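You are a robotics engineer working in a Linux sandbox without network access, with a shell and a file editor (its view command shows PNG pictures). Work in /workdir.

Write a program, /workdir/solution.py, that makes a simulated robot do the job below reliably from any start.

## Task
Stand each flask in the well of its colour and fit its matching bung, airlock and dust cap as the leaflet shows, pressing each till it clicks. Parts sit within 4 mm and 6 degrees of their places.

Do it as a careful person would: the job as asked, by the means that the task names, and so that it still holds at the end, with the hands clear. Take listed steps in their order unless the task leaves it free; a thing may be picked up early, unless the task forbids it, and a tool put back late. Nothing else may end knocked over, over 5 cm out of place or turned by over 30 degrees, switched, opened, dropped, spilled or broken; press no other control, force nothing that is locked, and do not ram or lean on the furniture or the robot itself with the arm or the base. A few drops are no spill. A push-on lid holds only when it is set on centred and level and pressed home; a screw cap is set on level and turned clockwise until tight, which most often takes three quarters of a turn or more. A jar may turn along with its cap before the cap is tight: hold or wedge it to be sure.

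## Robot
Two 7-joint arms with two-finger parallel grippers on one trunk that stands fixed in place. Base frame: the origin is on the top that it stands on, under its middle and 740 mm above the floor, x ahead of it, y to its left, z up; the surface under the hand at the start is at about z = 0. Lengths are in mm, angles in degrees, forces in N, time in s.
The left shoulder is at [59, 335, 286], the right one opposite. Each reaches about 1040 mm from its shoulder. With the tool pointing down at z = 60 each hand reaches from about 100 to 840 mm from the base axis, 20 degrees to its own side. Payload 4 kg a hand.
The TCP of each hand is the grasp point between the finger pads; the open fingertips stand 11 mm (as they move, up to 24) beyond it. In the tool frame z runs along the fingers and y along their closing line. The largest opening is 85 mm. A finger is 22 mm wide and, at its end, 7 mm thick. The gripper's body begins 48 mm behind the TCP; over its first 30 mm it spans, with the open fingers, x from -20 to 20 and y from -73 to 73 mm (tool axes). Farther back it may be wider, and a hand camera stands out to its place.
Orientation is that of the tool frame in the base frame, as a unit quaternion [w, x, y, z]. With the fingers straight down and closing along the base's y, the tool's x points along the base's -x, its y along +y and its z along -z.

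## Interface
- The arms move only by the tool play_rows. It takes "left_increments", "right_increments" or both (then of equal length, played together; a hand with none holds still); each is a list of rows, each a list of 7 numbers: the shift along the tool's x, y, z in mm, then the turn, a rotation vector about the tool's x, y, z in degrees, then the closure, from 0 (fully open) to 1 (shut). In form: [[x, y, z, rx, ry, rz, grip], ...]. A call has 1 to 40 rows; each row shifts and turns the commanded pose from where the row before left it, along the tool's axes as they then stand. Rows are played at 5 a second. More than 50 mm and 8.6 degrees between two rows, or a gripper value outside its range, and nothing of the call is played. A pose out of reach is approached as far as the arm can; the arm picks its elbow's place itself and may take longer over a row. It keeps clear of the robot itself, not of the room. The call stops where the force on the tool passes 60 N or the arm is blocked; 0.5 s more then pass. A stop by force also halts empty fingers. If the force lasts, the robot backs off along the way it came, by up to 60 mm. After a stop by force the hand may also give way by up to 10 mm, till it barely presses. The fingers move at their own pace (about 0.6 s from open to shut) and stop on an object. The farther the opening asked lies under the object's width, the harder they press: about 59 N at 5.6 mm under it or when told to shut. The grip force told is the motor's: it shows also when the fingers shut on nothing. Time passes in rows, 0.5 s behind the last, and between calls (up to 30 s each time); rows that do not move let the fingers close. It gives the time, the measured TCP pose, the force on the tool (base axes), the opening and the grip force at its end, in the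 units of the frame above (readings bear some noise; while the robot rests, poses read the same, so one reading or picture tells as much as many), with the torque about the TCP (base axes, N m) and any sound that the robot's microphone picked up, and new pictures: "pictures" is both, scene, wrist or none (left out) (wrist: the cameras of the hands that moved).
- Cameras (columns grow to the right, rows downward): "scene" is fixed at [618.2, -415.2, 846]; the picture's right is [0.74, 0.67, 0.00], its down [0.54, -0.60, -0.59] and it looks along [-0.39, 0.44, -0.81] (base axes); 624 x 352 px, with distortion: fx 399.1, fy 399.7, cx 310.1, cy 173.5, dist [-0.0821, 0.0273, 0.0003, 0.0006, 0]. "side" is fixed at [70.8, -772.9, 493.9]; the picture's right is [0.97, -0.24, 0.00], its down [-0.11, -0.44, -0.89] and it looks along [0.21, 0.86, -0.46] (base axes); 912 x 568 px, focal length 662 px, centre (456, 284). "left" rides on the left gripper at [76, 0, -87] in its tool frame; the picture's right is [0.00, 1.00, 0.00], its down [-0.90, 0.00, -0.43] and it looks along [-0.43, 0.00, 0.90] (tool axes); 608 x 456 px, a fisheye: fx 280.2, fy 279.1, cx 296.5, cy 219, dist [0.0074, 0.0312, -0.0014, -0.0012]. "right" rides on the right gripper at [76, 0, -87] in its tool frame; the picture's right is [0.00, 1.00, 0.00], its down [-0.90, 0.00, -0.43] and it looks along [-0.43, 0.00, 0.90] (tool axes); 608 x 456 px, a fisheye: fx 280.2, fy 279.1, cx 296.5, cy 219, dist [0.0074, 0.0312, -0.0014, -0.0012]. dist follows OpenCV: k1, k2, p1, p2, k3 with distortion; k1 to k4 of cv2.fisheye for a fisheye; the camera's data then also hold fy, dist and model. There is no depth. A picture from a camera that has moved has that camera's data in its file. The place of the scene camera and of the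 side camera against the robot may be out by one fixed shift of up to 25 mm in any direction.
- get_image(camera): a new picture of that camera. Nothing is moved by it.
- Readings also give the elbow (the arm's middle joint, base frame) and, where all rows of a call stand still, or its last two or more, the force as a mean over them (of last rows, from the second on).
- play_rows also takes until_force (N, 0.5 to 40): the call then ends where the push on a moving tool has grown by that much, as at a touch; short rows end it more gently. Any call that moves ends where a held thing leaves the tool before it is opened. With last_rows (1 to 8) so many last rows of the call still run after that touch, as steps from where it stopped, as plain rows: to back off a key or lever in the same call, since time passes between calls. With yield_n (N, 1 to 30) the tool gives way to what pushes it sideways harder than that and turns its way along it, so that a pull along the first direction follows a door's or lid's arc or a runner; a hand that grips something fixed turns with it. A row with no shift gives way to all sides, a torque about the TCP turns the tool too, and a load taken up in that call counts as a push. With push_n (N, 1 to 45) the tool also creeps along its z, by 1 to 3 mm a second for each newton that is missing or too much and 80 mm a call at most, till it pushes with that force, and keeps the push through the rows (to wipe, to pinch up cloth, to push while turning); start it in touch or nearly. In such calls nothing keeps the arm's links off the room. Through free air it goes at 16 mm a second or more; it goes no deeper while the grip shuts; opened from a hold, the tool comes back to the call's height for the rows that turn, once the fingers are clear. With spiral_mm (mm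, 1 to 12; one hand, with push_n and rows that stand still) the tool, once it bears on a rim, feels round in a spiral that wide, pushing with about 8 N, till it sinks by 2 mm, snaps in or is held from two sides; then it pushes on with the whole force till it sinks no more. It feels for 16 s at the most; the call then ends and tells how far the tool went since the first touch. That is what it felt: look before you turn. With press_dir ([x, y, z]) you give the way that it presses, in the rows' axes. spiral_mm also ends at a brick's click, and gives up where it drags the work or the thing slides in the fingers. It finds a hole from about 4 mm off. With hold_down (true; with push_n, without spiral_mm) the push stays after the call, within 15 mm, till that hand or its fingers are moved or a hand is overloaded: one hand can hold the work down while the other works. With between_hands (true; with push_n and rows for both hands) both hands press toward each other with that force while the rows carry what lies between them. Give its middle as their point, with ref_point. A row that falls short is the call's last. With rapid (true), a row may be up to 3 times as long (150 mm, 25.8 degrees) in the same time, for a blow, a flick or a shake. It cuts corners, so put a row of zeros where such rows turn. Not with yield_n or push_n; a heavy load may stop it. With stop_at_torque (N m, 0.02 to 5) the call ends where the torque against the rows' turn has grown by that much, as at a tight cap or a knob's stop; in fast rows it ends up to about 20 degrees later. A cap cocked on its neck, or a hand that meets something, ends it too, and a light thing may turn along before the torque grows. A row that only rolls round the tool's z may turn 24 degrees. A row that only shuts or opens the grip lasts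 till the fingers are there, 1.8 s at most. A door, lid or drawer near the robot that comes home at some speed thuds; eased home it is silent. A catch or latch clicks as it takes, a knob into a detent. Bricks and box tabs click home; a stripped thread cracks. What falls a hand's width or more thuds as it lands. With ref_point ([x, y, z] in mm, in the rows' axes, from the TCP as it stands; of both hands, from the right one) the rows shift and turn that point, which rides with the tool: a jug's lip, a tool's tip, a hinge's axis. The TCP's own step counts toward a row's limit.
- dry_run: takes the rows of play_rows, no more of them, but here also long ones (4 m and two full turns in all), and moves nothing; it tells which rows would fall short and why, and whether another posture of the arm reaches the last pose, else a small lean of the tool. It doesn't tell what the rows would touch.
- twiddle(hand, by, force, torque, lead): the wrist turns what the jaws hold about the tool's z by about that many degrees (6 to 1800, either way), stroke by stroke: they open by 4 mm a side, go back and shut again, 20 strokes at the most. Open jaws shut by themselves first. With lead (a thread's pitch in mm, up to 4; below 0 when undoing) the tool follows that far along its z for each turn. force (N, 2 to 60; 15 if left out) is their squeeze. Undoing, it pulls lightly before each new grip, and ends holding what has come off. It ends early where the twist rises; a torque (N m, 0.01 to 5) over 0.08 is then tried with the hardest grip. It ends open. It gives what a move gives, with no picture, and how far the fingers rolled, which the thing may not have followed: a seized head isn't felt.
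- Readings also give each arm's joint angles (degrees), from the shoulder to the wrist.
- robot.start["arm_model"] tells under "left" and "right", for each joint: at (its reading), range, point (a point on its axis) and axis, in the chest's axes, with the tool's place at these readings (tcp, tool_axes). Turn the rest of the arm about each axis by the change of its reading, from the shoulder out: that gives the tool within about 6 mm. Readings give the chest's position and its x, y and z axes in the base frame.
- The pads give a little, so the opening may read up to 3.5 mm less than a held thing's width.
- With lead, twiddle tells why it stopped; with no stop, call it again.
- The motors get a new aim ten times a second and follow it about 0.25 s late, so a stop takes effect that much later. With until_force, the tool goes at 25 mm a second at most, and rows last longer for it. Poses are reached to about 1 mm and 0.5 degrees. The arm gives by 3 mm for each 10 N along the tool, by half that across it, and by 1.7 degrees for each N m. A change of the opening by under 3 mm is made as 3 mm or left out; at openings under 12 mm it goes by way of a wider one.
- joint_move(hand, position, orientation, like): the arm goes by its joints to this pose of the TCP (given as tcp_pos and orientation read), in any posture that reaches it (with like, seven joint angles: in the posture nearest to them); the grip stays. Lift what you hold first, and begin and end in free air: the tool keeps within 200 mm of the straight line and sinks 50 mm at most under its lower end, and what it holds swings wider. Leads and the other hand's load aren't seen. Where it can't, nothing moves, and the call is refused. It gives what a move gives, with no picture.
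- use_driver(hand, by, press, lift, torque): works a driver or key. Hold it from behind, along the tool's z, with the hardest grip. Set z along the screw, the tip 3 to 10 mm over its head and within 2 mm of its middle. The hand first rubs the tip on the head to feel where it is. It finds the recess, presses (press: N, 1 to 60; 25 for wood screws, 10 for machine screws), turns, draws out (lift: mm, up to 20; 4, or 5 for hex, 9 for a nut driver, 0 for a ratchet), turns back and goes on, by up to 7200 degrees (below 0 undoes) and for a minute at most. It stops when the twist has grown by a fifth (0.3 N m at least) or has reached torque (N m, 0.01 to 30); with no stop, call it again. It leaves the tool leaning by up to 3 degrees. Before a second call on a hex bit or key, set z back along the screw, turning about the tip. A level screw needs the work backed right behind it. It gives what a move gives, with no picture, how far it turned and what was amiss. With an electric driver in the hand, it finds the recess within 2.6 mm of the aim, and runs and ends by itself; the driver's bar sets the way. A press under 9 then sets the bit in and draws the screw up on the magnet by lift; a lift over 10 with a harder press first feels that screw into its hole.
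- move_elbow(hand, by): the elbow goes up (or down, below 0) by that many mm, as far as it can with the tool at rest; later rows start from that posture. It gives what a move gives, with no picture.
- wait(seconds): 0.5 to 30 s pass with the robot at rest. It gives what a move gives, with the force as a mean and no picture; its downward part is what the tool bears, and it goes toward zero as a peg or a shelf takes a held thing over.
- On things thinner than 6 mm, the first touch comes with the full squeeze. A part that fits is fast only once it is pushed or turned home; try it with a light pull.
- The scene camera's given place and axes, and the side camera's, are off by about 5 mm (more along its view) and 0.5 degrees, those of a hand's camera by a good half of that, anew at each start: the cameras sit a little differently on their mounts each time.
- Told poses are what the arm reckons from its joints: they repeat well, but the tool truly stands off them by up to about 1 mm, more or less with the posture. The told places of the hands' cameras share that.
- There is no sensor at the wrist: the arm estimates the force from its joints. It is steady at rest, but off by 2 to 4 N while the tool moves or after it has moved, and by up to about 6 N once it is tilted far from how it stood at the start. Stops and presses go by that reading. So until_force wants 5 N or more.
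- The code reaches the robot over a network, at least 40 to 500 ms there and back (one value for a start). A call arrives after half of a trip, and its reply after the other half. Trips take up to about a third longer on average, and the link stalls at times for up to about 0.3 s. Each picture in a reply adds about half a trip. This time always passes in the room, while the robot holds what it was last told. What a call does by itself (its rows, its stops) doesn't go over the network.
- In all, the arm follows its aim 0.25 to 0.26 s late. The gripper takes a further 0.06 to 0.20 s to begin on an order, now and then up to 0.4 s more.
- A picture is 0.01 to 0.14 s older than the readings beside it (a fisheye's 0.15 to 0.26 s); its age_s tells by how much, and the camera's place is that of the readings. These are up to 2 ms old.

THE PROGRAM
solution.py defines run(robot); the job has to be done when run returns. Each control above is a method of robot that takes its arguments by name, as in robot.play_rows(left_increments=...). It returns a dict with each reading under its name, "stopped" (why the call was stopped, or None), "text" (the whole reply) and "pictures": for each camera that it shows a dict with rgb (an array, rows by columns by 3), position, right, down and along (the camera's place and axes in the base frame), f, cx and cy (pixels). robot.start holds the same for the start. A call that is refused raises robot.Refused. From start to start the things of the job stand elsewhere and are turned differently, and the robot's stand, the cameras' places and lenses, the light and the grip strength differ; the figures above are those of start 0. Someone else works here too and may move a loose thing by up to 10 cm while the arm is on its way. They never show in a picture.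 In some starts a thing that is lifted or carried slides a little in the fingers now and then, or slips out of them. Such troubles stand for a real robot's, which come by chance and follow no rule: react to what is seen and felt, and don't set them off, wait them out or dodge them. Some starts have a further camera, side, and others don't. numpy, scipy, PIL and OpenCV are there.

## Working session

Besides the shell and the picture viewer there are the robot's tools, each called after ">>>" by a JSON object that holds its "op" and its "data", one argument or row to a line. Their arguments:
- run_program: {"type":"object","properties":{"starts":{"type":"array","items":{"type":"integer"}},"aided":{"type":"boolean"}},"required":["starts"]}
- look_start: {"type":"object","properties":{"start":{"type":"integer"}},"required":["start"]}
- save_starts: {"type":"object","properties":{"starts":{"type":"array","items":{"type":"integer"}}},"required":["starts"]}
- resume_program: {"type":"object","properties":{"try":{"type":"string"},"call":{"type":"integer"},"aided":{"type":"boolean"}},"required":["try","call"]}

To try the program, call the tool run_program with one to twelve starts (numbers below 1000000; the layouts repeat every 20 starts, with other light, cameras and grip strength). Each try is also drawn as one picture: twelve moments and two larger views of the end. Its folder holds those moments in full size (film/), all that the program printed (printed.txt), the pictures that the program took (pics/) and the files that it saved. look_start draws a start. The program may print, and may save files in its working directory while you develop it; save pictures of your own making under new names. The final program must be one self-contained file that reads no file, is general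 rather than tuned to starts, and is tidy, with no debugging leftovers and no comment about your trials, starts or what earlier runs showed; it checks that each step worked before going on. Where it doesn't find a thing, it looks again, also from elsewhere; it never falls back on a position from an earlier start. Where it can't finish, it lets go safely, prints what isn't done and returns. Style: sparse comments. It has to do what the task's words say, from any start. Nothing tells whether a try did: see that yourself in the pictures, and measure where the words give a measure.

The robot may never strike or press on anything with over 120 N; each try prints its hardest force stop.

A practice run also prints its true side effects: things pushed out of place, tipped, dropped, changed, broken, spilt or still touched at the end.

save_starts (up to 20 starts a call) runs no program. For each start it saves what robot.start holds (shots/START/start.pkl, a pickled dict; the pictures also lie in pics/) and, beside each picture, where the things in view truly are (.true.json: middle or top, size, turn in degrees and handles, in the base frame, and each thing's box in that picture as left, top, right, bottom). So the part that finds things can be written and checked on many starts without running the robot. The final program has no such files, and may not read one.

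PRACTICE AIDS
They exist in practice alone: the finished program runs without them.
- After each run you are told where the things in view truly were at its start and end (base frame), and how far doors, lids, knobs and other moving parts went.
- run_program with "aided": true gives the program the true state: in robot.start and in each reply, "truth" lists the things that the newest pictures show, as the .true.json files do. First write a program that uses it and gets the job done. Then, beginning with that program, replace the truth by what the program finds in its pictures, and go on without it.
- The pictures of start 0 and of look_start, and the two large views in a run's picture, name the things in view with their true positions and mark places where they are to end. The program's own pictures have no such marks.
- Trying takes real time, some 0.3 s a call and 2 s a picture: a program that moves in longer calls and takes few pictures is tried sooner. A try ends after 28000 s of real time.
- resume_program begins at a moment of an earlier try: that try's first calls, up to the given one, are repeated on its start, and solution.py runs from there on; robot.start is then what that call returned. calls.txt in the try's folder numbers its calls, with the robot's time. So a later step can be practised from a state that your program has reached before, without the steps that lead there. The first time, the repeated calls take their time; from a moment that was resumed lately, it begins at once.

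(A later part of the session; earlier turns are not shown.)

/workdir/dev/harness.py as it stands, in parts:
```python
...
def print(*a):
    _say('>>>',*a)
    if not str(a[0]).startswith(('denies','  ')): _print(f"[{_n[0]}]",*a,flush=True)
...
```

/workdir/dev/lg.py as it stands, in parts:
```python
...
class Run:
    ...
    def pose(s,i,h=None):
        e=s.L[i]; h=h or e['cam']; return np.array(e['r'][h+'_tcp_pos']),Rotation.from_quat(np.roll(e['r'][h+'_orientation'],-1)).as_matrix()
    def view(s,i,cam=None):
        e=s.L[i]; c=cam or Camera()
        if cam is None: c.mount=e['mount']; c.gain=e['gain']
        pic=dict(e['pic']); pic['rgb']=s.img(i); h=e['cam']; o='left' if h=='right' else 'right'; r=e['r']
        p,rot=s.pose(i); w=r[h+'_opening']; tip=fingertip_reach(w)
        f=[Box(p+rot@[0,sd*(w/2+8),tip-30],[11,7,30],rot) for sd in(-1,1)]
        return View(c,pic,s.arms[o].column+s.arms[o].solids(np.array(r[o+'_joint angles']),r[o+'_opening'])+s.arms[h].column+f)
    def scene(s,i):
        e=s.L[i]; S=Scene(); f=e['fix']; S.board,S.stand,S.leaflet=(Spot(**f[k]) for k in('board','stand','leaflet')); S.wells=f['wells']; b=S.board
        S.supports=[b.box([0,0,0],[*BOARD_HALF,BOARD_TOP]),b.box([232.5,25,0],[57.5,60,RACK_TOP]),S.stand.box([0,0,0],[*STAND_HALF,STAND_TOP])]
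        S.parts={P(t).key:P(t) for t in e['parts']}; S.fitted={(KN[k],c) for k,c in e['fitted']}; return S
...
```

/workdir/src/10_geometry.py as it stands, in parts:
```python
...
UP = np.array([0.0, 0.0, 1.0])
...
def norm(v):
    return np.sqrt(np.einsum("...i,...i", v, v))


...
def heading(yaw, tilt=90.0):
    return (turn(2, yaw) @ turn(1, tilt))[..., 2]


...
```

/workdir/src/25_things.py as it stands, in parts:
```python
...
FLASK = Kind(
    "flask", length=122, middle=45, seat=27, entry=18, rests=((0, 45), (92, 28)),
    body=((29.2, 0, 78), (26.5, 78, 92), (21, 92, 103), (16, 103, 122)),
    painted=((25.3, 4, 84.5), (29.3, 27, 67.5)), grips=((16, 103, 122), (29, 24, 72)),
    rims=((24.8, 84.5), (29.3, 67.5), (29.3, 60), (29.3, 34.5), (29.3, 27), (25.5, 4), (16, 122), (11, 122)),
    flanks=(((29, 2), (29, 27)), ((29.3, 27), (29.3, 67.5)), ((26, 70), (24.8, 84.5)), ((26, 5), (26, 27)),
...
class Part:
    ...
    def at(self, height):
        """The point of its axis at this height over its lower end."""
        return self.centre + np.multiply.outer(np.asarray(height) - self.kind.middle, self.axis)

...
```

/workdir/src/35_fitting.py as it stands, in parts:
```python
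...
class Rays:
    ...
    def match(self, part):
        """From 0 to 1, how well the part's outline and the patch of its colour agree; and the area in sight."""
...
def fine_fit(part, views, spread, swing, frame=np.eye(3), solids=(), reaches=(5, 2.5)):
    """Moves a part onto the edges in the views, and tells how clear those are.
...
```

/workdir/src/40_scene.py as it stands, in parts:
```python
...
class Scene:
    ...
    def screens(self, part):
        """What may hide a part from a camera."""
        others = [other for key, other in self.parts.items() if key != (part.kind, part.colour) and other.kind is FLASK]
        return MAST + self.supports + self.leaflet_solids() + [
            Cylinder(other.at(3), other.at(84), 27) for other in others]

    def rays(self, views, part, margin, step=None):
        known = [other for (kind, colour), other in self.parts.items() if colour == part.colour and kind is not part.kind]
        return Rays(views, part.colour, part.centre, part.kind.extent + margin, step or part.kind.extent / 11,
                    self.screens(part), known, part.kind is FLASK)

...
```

```bash
cd /workdir && grep -vE ">>>    |>>>       " runs/019_start22/dbg.txt | cut -c1-150 | grep -vE "refined|aim" | head -130
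```

```text
[29 78s] stock 12 cpu 13
[34 101s] inspect red flask #13 [421.7 227.   70. ] t0 err [-0.3 -0.   0. ] t0
[34 101s]   pick left w32 slant 0 tilt 0 open 48 cost 8.7
[37 105s] >>> denies red flask 0.02 0.01 [-12.9  -9.5   0. ]
[37 105s] >>> the red flask is not where it was; looking again
[48 126s] stock 12 cpu 17
[59 156s] inspect yellow flask #20 [220.3 311.   70.8] t0 err [0.3 2.  0.8] t0
[59 156s]   pick right w32 slant 0 tilt 0 open 48 cost 10.3
[62 161s] >>> denies yellow flask 0.78 0.8 [ 1.3 -4.2  0. ]
[68 173s]   held #22 w31.9 f51.8 [260.7   5.4 162.2] t0 err [-0.3  0.4  0.2] t0 change [-1.6  0.3  1.8] 0.3 deg
[73 180s]     lower True to [-0.1 -0.  -0.2] F [-0.6 -0.3 -1. ]
[74 181s]     lower True to [-0.2 -0.1 -0.2] F [-0.5 -0.2 -1. ]
[77 184s] >>> denies yellow flask 0.14 0.31 [16.4 -2.7  0. ]
[84 197s] inspect green flask #25 [325.7 265.6  70.1] t0 err [-0.3  0.6  0.1] t0
[84 197s]   pick left w32 slant 0 tilt 0 open 48 cost 9.9
[87 202s] >>> denies green flask 0.77 0.77 [-0.8  0.1  0. ]
[92 211s]   held #27 w31.6 f45.7 [339.2  47.4 161.1] t0 err [ 0.2  1.4 -1.9] t0 change [-0.8  0.5  1.7] 0.2 deg
[95 216s]     lower True to [-0.7 -0.1 -1.6] F [-1.3 -1.7  4.4]
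[96 217s]     lower True to [-0.8 -0.2 -1.7] F [-2.1 -1.1  8.6]
[101 222s] >>> denies green flask 0.81 0.8 [-0.1 -1.2  0. ]
[106 229s] inspect red flask #30 [421.7 227.2  70.1] t0 err [-0.3  0.2  0.1] t0
[106 229s]   pick left w32 slant 0 tilt 0 open 48 cost 8.7
[109 234s] >>> denies red flask 0.17 0.18 [-2.1 -1.1  0. ]
[116 244s]   held #32 w31.6 f46.0 [416.7  87.8 161.5] t0 err [-1.3  0.8 -1.5] t1 change [-0.8  0.   2.2] 0.1 deg
[119 250s]     lower True to [-0.   0.3 -2.1] F [-0.5 -1.1  3.2]
[120 251s]     lower True to [-0.   0.  -2.3] F [-1.4 -1.1  7.2]
[124 255s] >>> denies red flask 0.52 0.52 [-1.5 -3.   0. ]
[134 278s] inspect red bung #35 [181.8 201.9  22.6] t0 err [-0.2  0.9 -0.4] t0
[134 278s]   pick right w31 slant 0 tilt 0 open 47 cost 10.2
[136 287s]     posture off [ 70.  30.   2.  84. -22.   0. -77.] [ 70.  30.   2.  84. -34.   0. -66.]
[140 294s] >>> denies red bung 0.9 0.92 [-0.8 -1.1  0. ]
[145 303s]   held #37 w27.6 f20.8 [415.4  87.5 223.5] t0 err [-1.6  0.5 -2.5] t0 change [-2.4  0.2  2.4] 0.1 deg
[147 304s]   held #38 w27.6 f20.7 [416.8  87.3 224. ] t1 err [-3.2  0.3 -3. ] t0 change [-0.8  0.3  1.1] 0.7 deg
[147 304s] >>> the red flask is not in its place; looking again
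[148 306s]   set down red bung [205. 130.  24.] [0. 0. 1.]
[150 308s]   held #39 w27.6 f20.8 [204.1 129.8  96.6] t1 err [-3.9 -0.2 -3.4] t0 change [-0.2  0.1  0.4] 0.6 deg
[154 315s]     lower False to [ 0.3  0.3 -3.6] F [-1.5  0.3  4.1]
[168 336s] stock 12 cpu 25
[173 346s] inspect yellow bung #45 [ 244.9 -185.7   22.6] t0 err [-0.1  0.3 -0.4] t0
[173 346s]   pick left w31 slant 0 tilt 0 open 47 cost 10.0
[176 354s] >>> denies yellow bung 0.85 0.85 [ 0.3 -0.1  0. ]
[181 363s]   held #47 w27.6 f20.4 [261.2   5.6 224.2] t1 err [-0.8 -0.4 -0.8] t0 change [-1.   0.2  0.9] 0.7 deg
[181 363s] >>> the yellow flask is not in its place; looking again
[182 365s]   set down yellow bung [405. 250.  24.] [0. 0. 1.]
[184 368s]   held #48 w27.6 f20.6 [405.4 249.1  95.2] t1 err [-0.6 -1.9 -2.8] t1 change [-0.9  0.1  1.9] 0.5 deg
[187 373s]     lower True to [ 0.8  0.  -2.6] F [-1.  -0.6  6.5]
[200 392s] stock 12 cpu 28
[205 401s] inspect green bung #54 [313.4 183.3  22.9] t0 err [ 0.4  1.3 -0.1] t0
[205 401s]   pick right w31 slant 0 tilt 0 open 47 cost 9.3
[208 404s] >>> denies green bung 0.9 0.92 [-0.2 -0.9  0. ]
[213 413s]   held #56 w27.1 f20.3 [338.6  44.9 223.5] t0 err [-0.4 -0.1 -1.5] t0 change [-1.6  0.1  2. ] 0.6 deg
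[216 418s]     lower True to [ 0.  -0.1  0. ] F [-1.2  0.3  2.7]
[223 426s]     press True peak 22 at [ 0.4  0.4 -1.5]
[226 429s] >>> denies green bung 0.82 0.86 [-0.9 -0.6  0. ]
[234 443s] inspect yellow bung #59 [406.  251.8  22.4] t0 err [ 0.  -0.2 -0.6] t0
[234 443s]   pick left w31 slant 0 tilt 0 open 47 cost 9.9
[237 448s] >>> denies yellow bung 0.83 0.84 [-0.   0.4  0. ]
[243 459s]   held #61 w27.6 f20.6 [259.4   7.9 220.5] t1 err [-2.6  1.9 -4.5] t0 change [-3.4  0.3  4.5] 0.6 deg
[245 460s]   held #62 w27.6 f20.5 [261.9   5.5 224.9] t1 err [-2.1  2.5 -4.1] t0 change [-0.1  0.2 -0.3] 1.3 deg
[249 466s]     lower False to [-0.1  0.7 -2.7] F [-0.2 -0.4  3.7]
[251 469s]     press False peak 9 at [ 0.1  0.1 -3.1]
[254 472s] >>> denies yellow bung 0.86 0.87 [-0.1  0.3  0. ]
[268 489s]     press True peak 28 at [-1.5  2.   6.8]
[278 508s] inspect red bung #65 [209.4 131.   22.6] t0 err [ 0.4  1.  -0.4] t0
[278 508s]   pick right w31 slant 0 tilt 0 open 47 cost 9.2
[281 511s] >>> denies red bung 0.9 0.92 [ 0.1 -0.6  0. ]
[286 521s]   held #67 w27.6 f20.4 [416.1  86.3 223.9] t0 err [-0.9 -0.7 -2.1] t0 change [-1.7  0.   1.8] 0.3 deg
[286 521s] >>> the red flask is not in its place; looking again
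[287 522s]   set down red bung [245. 150.  24.] [0. 0. 1.]
[289 524s]   held #68 w27.6 f21.3 [244.3 148.4  96.3] t1 err [-1.7 -2.6 -3.7] t0 change [-1.3  0.   1.5] 1.1 deg
[293 531s]     lower True to [ 0.5  0.3 -3.2] F [-0.5 -0.7  6.9]
[306 553s] stock 12 cpu 33
[315 571s] inspect red bung #74 [247.5 152.3  22.5] t0 err [ 0.5  0.3 -0.5] t0
[315 571s]   pick right w31 slant 0 tilt 0 open 47 cost 9.2
[318 574s] >>> denies red bung 0.92 0.92 [0.  0.2 0. ]
[321 581s] >>> the fingers missed the red bung; looking again
[333 599s] stock 12 cpu 35
[343 620s] inspect red bung #81 [319.7 143.6  23.4] t73 err [ 0.7  1.6 -0.6] t72
[343 620s]   pick right w31 slant -60 tilt 19 open 47 cost 14.3
[347 630s] >>> denies red bung 0.89 0.91 [-0.2 -0.5  0. ]
[355 644s]   held #83 w27.6 f18.2 [419.4  86.5 224.7] t1 err [ 1.4 -0.5 -0.3] t2 change [-1.2 -0.1  1.4] 0.7 deg
[358 650s]     lower True to [ 1.1 -0.6  1.8] F [-1.6  1.   3.3]
[368 661s]     press False peak 30 at [ 1.8 -1.5 -4.4]
[371 665s] >>> denies red bung 0.88 0.89 [ 1.2 -1.4  0. ]
[390 690s]     press True peak 41 at [13.9 -6.8 14.9]
[397 701s] inspect yellow airlock #86 [ 390.8 -129.5   23.8] t90 err [ 0.8  0.5 -0.2] t90
[397 701s]   pick right w30 slant -75 tilt 15 open 46 cost 9.1
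[400 709s] >>> denies yellow airlock 0.83 0.86 [-1.1  0.9  0. ]
[409 726s]   held #88 w29.5 f33.7 [257.6   9.  253.1] t4 err [-2.4  1.   0.1] t3 change [-2.1  0.6  5.5] 3.8 deg
[411 727s]   held #89 w29.5 f34.2 [261.    6.6 253.6] t1 err [-3.   1.6  0.6] t1 change [-0.5  0.4  0.9] 0.6 deg
[416 734s]     lower True to [-0.9  0.4  2.5] F [-3.1  1.5  2. ]
[424 743s]     press True peak 33 at [-1.7  1.3 -0.1]
[427 746s] >>> denies yellow airlock 0.91 0.93 [ 0.3 -0.9  0. ]
[432 754s] inspect red airlock #92 [ 416.2 -215.7   23.9] t90 err [ 0.2 -0.7 -0.1] t90
[432 754s]   pick right w30 slant 60 tilt 33 open 46 cost 9.0
[435 759s] >>> denies red airlock 0.76 0.77 [-1.3  0.8  0. ]
[440 773s]   held #94 w30.0 f44.8 [414.8  93.6 256.1] t19 err [-2.2  5.6  1.1] t1 change [3.7 0.3 1.8] 18.9 deg
[442 774s]   held #95 w30.0 f45.1 [417.7  88.5 253.6] t0 err [-2.3  5.5 -0.4] t20 change [ 0.3  0.1 -0.2] 0.2 deg
[447 781s]     lower True to [ 0.5  0.4 15.1] F [-1.   0.2  2.4]
[453 788s]     lower True to [-0.9  2.9 15.1] F [-1.5 -1.2  2.3]
[460 796s]     lower True to [ 2.5 -2.5  3.1] F [-1.4 -0.3  2.7]
[471 809s]     press False peak 27 at [ 2.5 -1.4 -3.6]
[472 810s]    ! play_rows thud 
[480 822s]     press False peak 0 at [-5.6 10.1 22.3]
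[481 823s] >>> the red airlock did not go home; looking again
[491 842s]     posture off [  65.    1.    0.  132. -140.  -51. -112.] [  50.    2.  -15.  132. -140.  -51. -112.]
[491 842s]     posture off [  65.    1.    0.  132. -140.  -51. -112.] [  50.    2.  -15.  132. -140.  -51. -112.]
[492 842s] stock 12 cpu 45
[502 869s] inspect green airlock #102 [ 236.6 -278.3   24. ] t90 err [ 1.6  0.7 -0. ] t90
[502 869s]   pick left w30 slant 45 tilt 45 open 46 cost 8.9
[505 875s] >>> denies green airlock 0.86 0.89 [ 0.5 -1.4  0. ]
[516 902s]   held #104 w29.2 f34.0 [339.8  46.5 249.9] t1 err [-0.2 -0.5 -3.1] t1 change [-1.8  0.1  2. ] 0.9 deg
[519 907s]     lower True to [0.3 1.2 0.5] F [ 1.  -1.4  2.4]
[524 913s]     press True peak 22 at [ 0.7  1.5 -0.9]
[532 926s] >>> the red airlock is not where it was; looking again
[543 944s] stock 12 cpu 51
[551 963s] inspect red airlock #113 [373.7 255.   23.9] t90 err [-0.3  0.  -0.1] t90
[551 963s]   pick right w30 slant -75 tilt 21 open 46 cost 11.1
[557 978s] >>> denies red airlock 0.78 0.81 [0.8 1.2 0. ]
[568 997s]   held #115 w30.0 f39.9 [416.7  89.2 252.7] t1 err [-1.3  0.2 -0.3] t2 change [-0.3  0.5  1.3] 0.9 deg
[573 1004s]     lower True to [-0.1  0.   1.7] F [-1.4  1.2  2.3]
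[581 1013s]     press True peak 25 at [-0.   1.  -0.4]
[584 1016s] >>> denies red airlock 0.91 0.93 [-1.4  1.5  0. ]
[596 1044s] inspect green dust cap #118 [ 170.3 -285.5   12.2] t20 err [ 0.3  0.5 -0.8] t22
[596 1044s]   pick left w37 slant -30 tilt 10 open 53 cost 10.9
[599 1049s] >>> denies green dust cap 0.92 0.93 [-0.6  0.3  0. ]
[604 1059s]   held #120 w37.2 f45.2 [339.7  46.9 282.3] t4 err [ 0.7 -0.1  0.3] t2 change [-0.6  0.1 -1. ] 3.4 deg
[609 1066s]     lower True to [ 0.8 -0.4  1.7] F [-1.   0.1  3.2]
[613 1070s]     press True peak 14 at [ 1.1 -0.3  0.3]
[616 1073s] >>> denies green dust cap 0.72 0.75 [ 0.7 -0.1  0. ]
```

```bash
cd /workdir && grep -vE ">>>    |>>>       " runs/019_start26/dbg.txt | cut -c1-150 | grep -E "red bung|way|held|pick|set down|lower|!" | sed -n 14,62p; echo ......; grep -vE ">>>    |>>>       " runs/019_start39/dbg.txt | cut -c1-150 | sed -n '/inspect red dust cap/,$p' | head -50
```

```text
[130 259s] inspect red bung #35 [158.5  58.8  13.6] t63 err [ 0.5 -0.2 -0.4] t63
[130 259s]   pick right w31 slant 45 tilt 18 open 47 cost 13.1
[133 266s] >>> denies red bung 0.9 0.93 [-0.3  0.7  0. ]
[141 283s]   held #37 w27.2 f18.1 [342.9 -79.7 242.8] t2 err [ 2.9 -1.7 17.8] t0 change [  9.7  -0.  -15. ] 2.0 deg
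[141 283s] >>> the red bung sits badly in the fingers; looking again
[143 290s]     lower True to [ 8.7 -5.4 18. ] F [ 1.5 -1.6  1.5]
[165 332s]   pick left w31 slant -15 tilt 15 open 47 cost 11.7
[174 355s]   held #45 w27.2 f17.8 [340.   98.8 221.9] t0 err [ 1.   1.8 -2.1] t1 change [ 0.2 -0.1  2.8] 0.5 deg
[176 356s]   held #46 w27.2 f17.4 [340.4  98.8 225.5] t0 err [ 1.4  2.8 -2.5] t1 change [-0.7 -0.1  0.8] 0.0 deg
[181 363s]     lower True to [ 0.8  0.9 -0.9] F [0.9 1.4 6.9]
[213 409s]   pick right w31 slant 0 tilt 0 open 47 cost 9.4
[222 424s]   held #51 w27.6 f20.5 [339.9   8.2 222.6] t1 err [-0.1 -0.8 -2.4] t0 change [-2.4 -0.1  2.6] 0.4 deg
[224 425s]   held #52 w27.6 f20.6 [340.6   9.7 224.7] t1 err [ 0.6 -2.3 -4.3] t1 change [-0.5  0.1  1.2] 0.7 deg
[229 432s]     lower True to [-0.3  0.7  7.1] F [ 1.5 -0.2  0.9]
[233 437s]     lower True to [0.2 3.1 7.5] F [ 1.6 -0.2  0.9]
[237 442s]     lower False to [-0.3 -2.9 -3.2] F [ 0.9 -2.6  3. ]
[261 473s] inspect red bung #55 [341.5 -79.4 150.8] t2 err [ 0.5 -0.4 -1.2] t0
[261 473s] >>> there is no way to take the red bung; looking again
[282 528s]   pick left w37 slant -15 tilt 15 open 53 cost 11.3
[288 542s]   set down red dust cap [205.  10.  16.] [0. 0. 1.]
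[290 544s]   held #63 w36.9 f58.1 [211.5  13.9  84. ] t4 err [ 6.5  3.9 -7. ] t0 change [-5.7  0.1  7.8] 3.8 deg
[292 545s]   held #64 w36.9 f57.3 [204.6   9.3  91.6] t0 err [ 4.6  4.3 -6.4] t4 change [ 0.3  0.  -0.6] 0.2 deg
[296 552s]     lower False to [-0.7 -0.  -5.4] F [-1.  -0.1  4.5]
[310 578s] inspect red bung #66 [295.1 -88.6  36.7] t115 err [ -45.9   -9.6 -115.3] t0
[310 578s] >>> there is no way to take the red bung; looking again
[387 848s]   pick right w30 slant -90 tilt 15 open 46 cost 7.7
[396 870s]   set down yellow airlock [225. 210.  24.] [1. 0. 0.]
[400 881s]   held #98 w29.6 f49.9 [218.7 211.   97.6] t91 err [-0.3  1.  -1.4] t90 change [-0.7  0.4  1.1] 1.1 deg
[405 888s]     lower True to [ 0.9  0.5 -1.2] F [ 2.2 -0.4 -0.4]
[415 926s] inspect red bung #100 [545.6  37.7  33.6] t152 err [ 204.6   27.7 -117.4] t0
[415 926s] >>> there is no way to take the red bung; looking again
[493 1170s] inspect red bung #130 [542.8  38.3  13.5] t0 err [ 201.8   28.3 -137.5] t0
[493 1170s] >>> there is no way to take the red bung; looking again
[572 1400s] >>> the red bung is not where it was; looking again
[679 1686s]   pick right w30 slant 45 tilt 47 open 46 cost 9.1
[688 1706s]   held #204 w30.0 f55.2 [282.2  18.2 250. ] t1 err [ 0.2  1.2 -2. ] t0 change [-1.5  0.4  1.9] 0.8 deg
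[691 1712s]     lower True to [ 0.5  1.3 -0.5] F [-0.4 -0.6  1.5]
[707 1737s]   pick right w30 slant -60 tilt 30 open 46 cost 10.2
[720 1767s]   held #209 w29.6 f51.7 [300.3 104.3 253.2] t1 err [ 2.3 -0.7 -0.8] t0 change [-0.9  0.3  1.5] 0.4 deg
[724 1774s]     lower True to [ 2.4 -0.8  0.9] F [ 2.4 -3.1  1.1]
[740 1800s]   pick left w37 slant 0 tilt 0 open 53 cost 11.0
[748 1815s]   held #214 w37.2 f57.5 [297.2 104.1 280.2] t0 err [-1.8 -0.9 -1.8] t0 change [-1.5  0.2  1.2] 0.2 deg
[753 1822s]     lower True to [-0.9 -1.1 -0.1] F [ 0.2 -0.4  2.5]
[770 1844s]   pick left w37 slant 0 tilt 0 open 53 cost 12.6
[784 1873s]   held #219 w36.9 f56.4 [281.1  17.1 278.3] t2 err [-0.9 -0.9 -2.7] t0 change [-2.1  0.4  2.2] 1.3 deg
[786 1874s]   held #220 w36.9 f57.4 [281.6  17.  280. ] t1 err [-1.4 -2.  -4. ] t1 change [-0.5  0.1  1.2] 1.1 deg
[789 1879s]     lower True to [ 0.6 -0.2 -1.9] F [-1.7 -0.5  6.6]
[904 2194s] >>> the red bung is not where it was; looking again
[1003 2450s] >>> the red bung is not where it was; looking again
......
[442 868s] inspect red dust cap #78 [107.3  59.5   6.7] t0 err [ 1.3 -0.5 -0.3] t0
[442 868s]   pick right w37 slant 0 tilt 0 open 53 cost 11.2
[446 875s] >>> denies red dust cap 0.89 0.92 [-1.2  0.2  0. ]
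[446 875s]   refined [106.7  59.7   6.5] t0 err [ 0.7 -0.3 -0.5] t0 [-0.6  0.2 -0.2]
[452 887s]   held #80 w36.8 f39.8 [342.5  32.5 278.6] t2 err [-1.5 -0.5 -2.4] t0 change [-2.1  0.   2. ] 1.7 deg
[454 889s]   held #81 w36.8 f40.2 [343.7  32.  279.6] t1 err [-2.3  0.  -3.4] t2 change [-0.4  0.4  1.3] 1.1 deg
[454 889s]   aim [-5.   5.9  0. ]
[459 897s]     lower True to [-0.  -0.2  4.8] F [-2.1  0.5  1.6]
[470 912s]     press False peak 28 at [-0.7  0.1 -6.8]
[472 916s]    ! play_rows thud, thud, thud 
[473 916s] >>> denies red dust cap 0.04 0.14 [ 27.8 -17.6   0. ]
[473 916s] >>> the red dust cap did not stay in its place; looking again
[485 948s] stock 12 cpu 51
[490 958s] >>> the red dust cap is not where it was; looking again
[502 982s] stock 12 cpu 52
[505 987s] inspect red dust cap #93 [309.8  48.5  32.6] t112 err [ -37.2  -73.5 -173.4] t0
[505 987s] >>> there is no way to take the red dust cap; looking again
[519 1019s] stock 12 cpu 55
[522 1040s] inspect red dust cap #98 [306.9  44.3  41.1] t82 err [ -40.1  -77.7 -164.9] t0
[522 1040s] >>> there is no way to take the red dust cap; looking again
[533 1088s] stock 12 cpu 94
[541 1123s] inspect red dust cap #104 [298.1  25.8  54. ] t33 err [ -48.9  -96.2 -152. ] t0
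[541 1123s]   pick left w37 slant -15 tilt 36 open 53 cost 15.2
[546 1147s] >>> denies red dust cap 0.65 0.66 [-4.3  2.3  0. ]
[546 1147s]   refined [298.7  25.3  54. ] t31 err [ -48.3  -96.7 -152. ] t0 [ 0.6 -0.5 -0. ]
[553 1159s] >>> the fingers missed the red dust cap; looking again
[565 1185s] stock 12 cpu 126
[570 1214s] inspect red dust cap #111 [299.7  21.5  47.1] t70 err [ -47.3 -100.5 -158.9] t0
[570 1214s] >>> there is no way to take the red dust cap; looking again
[580 1261s] stock 12 cpu 186
[583 1290s] inspect red dust cap #116 [536.9  56.5  34.8] t56 err [ 189.9  -65.5 -171.2] t0
[583 1290s] >>> there is no way to take the red dust cap; looking again
[616 1425s]     posture off [ 29.   1.   0. 120. -12.  72. -39.] [ 12.   1. -18. 119. -12.  72. -39.]
[623 1448s] stock 12 cpu 250
[630 1475s] inspect red dust cap #133 [308.3  46.8  32.2] t90 err [ -38.7  -75.2 -173.8] t0
[630 1475s] >>> there is no way to take the red dust cap; looking again
[641 1513s] stock 12 cpu 268
[649 1536s] >>> Not done: red dust cap
[649 1536s] >>> end real 1769 cpu 268
```

```bash
cd /workdir && cat > dev/t.py <<'EOF'
from lg import *
import re
rng=np.random.default_rng(0)
for name in ('019_start22','019_start26','019_start39'):
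    R=Run(name)
    for i,e in enumerate(R.L):
        if e['tag']!='pick': continue
        S=R.scene(i); v=R.view(i); pos,rot=R.pose(i)
        p=min((q for k,q in S.parts.items() if k not in S.fitted),key=lambda q:norm(q.at(q.kind.grips[0][2])-(pos-75*UP+15*rot[:,2])))
        if p.kind is not FLASK and i%3: continue
        out=[]
        for d in (0,8,15,25,50):
            q=replace(p,centre=p.centre+d*heading(rng.uniform(0,360)))
            f,c=fine_fit(q,[v],(2,2,0.3),(0,0,3),solids=S.screens(q),reaches=(3,))
            out.append('%.2f/%.2f'%(S.rays([v],q,14).match(q)[0],c))
        print(name[-2:],i,f'{str(p):16}',*out)
EOF
OMP_NUM_THREADS=1 python3 dev/t.py; grep -hE "seed" runs/019_start26/dbg.txt runs/019_start39/dbg.txt -A1 | grep -B1 inspect | grep -v "^--" | paste - - | sed -E 's/.*\)\] ([a-z ]+ [0-9.]+).*inspect ([a-z ]+) #.*err \[(.*)\].*/\1 | \2 \3/' | awk '{printf "%s; ", $0} NR%3==0 {print ""}'
```

```text
22 14 red flask        0.02/0.48 0.02/0.36 0.02/0.32 0.02/0.25 0.00/0.21
22 21 yellow flask     0.77/0.50 0.64/0.45 0.61/0.34 0.33/0.22 0.19/0.22
22 26 green flask      0.77/0.47 0.61/0.42 0.48/0.29 0.27/0.24 0.04/0.21
22 31 red flask        0.17/0.47 0.11/0.36 0.13/0.33 0.09/0.19 0.04/0.16
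22 36 red bung         0.90/0.68 0.52/0.32 0.37/0.18 0.19/0.10 0.00/0.03
22 60 yellow bung      0.83/0.64 0.53/0.30 0.34/0.20 0.15/0.07 0.00/0.04
22 66 red bung         0.90/0.69 0.51/0.31 0.30/0.19 0.21/0.09 0.00/0.03
22 75 red bung         0.92/0.69 0.53/0.17 0.32/0.16 0.12/0.08 0.00/0.02
22 87 yellow airlock   0.87/0.47 0.65/0.21 0.31/0.10 0.34/0.11 0.10/0.09
22 93 red airlock      0.74/0.40 0.58/0.29 0.55/0.22 0.32/0.15 0.00/0.06
22 114 red airlock      0.79/0.41 0.59/0.30 0.50/0.14 0.09/0.04 0.08/0.10
22 129 red dust cap     0.89/0.51 0.60/0.37 0.35/0.07 0.21/0.07 0.00/0.04
26 14 red flask        0.04/0.46 0.03/0.35 0.01/0.32 0.02/0.31 0.00/0.18
26 21 yellow flask     0.85/0.44 0.69/0.38 0.67/0.29 0.40/0.22 0.10/0.18
26 26 green flask      0.38/0.50 0.21/0.38 0.31/0.33 0.09/0.28 0.12/0.19
26 31 red flask        0.62/0.48 0.56/0.37 0.38/0.35 0.26/0.25 0.21/0.20
26 36 red bung         0.90/0.60 0.61/0.23 0.38/0.20 0.09/0.07 0.00/0.04
26 213 yellow dust cap  0.91/0.54 0.58/0.29 0.39/0.06 0.17/0.06 0.00/0.03
39 14 red flask        0.12/0.48 0.08/0.41 0.05/0.33 0.00/0.27 0.00/0.18
39 23 yellow flask     0.24/0.45 0.19/0.38 0.14/0.27 0.11/0.16 0.02/0.18
39 28 green flask      0.65/0.50 0.48/0.39 0.67/0.36 0.36/0.20 0.01/0.19
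39 33 red flask        0.64/0.53 0.58/0.49 0.54/0.32 0.33/0.24 0.21/0.21
39 54 red airlock      0.73/0.35 0.53/0.25 0.30/0.06 0.26/0.13 0.00/0.03
39 69 yellow dust cap  0.89/0.56 0.61/0.39 0.46/0.12 0.19/0.04 0.00/0.05
39 105 red dust cap     0.65/0.33 0.61/0.21 0.34/0.22 0.28/0.13 0.18/0.07
flask 0.45 | red flask -0.4  0.2 -0.1; flask 0.56 | yellow flask  0.5 -0.  -0.2; flask 0.46 | green flask  0.2 -0.6  0.2; 
flask 0.41 | red flask -0.6 -0.4  0. ; bung 0.73 | red bung  0.5 -0.2 -0.4; bung 0.66 | yellow bung  0.2 -0.2 -0.4; 
bung 0.77 | green bung  0.   0.5 -0.8; bung 0.64 | red bung  0.5 -0.4 -1.2; dust cap 0.55 | red dust cap -0.  -0.  -0.2; 
bung 0.3 | red bung  -45.9   -9.6 -115.3; airlock 0.49 | yellow airlock -0.1  1.  -0.1; bung 0.34 | red bung  204.6   27.7 -117.4; 
bung 0.38 | red bung  201.8   28.3 -137.5; airlock 0.57 | green airlock  0.4  0.5 -0.1; airlock 0.56 | yellow airlock  0.2 -0.7 -0.2; 
dust cap 0.6 | yellow dust cap  0.1 -0.5 -0.3; dust cap 0.67 | green dust cap  0.5  0.3 -0.5; flask 0.48 | red flask -0.5 -0.   0.1; 
flask 0.55 | yellow flask  0.2 -0.3  0. ; flask 0.52 | green flask -0.1 -0.7  0.6; flask 0.43 | red flask  0.2  0.1 -0.1; 
bung 0.66 | yellow bung  0.1  0.4 -0.6; bung 0.73 | red bung  0.1 -0.6 -0.5; bung 0.68 | green bung -0.5  0.1 -0.7; 
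airlock 0.49 | red airlock -0.  -0.5 -0.1; airlock 0.58 | green airlock -0.  -0.7 -0.1; airlock 0.49 | yellow airlock  0.   0.3 -0.6; 
dust cap 0.65 | yellow dust cap -0.9 -0.2 -0.4; dust cap 0.69 | green dust cap -0.4 -0.4 -0.3; dust cap 0.61 | red dust cap  1.3 -0.5 -0.3; 
dust cap 0.33 | red dust cap  -48.9  -96.2 -152. ; dust cap 0.36 | red dust cap  -47.3 -100.5 -158.9; 
```

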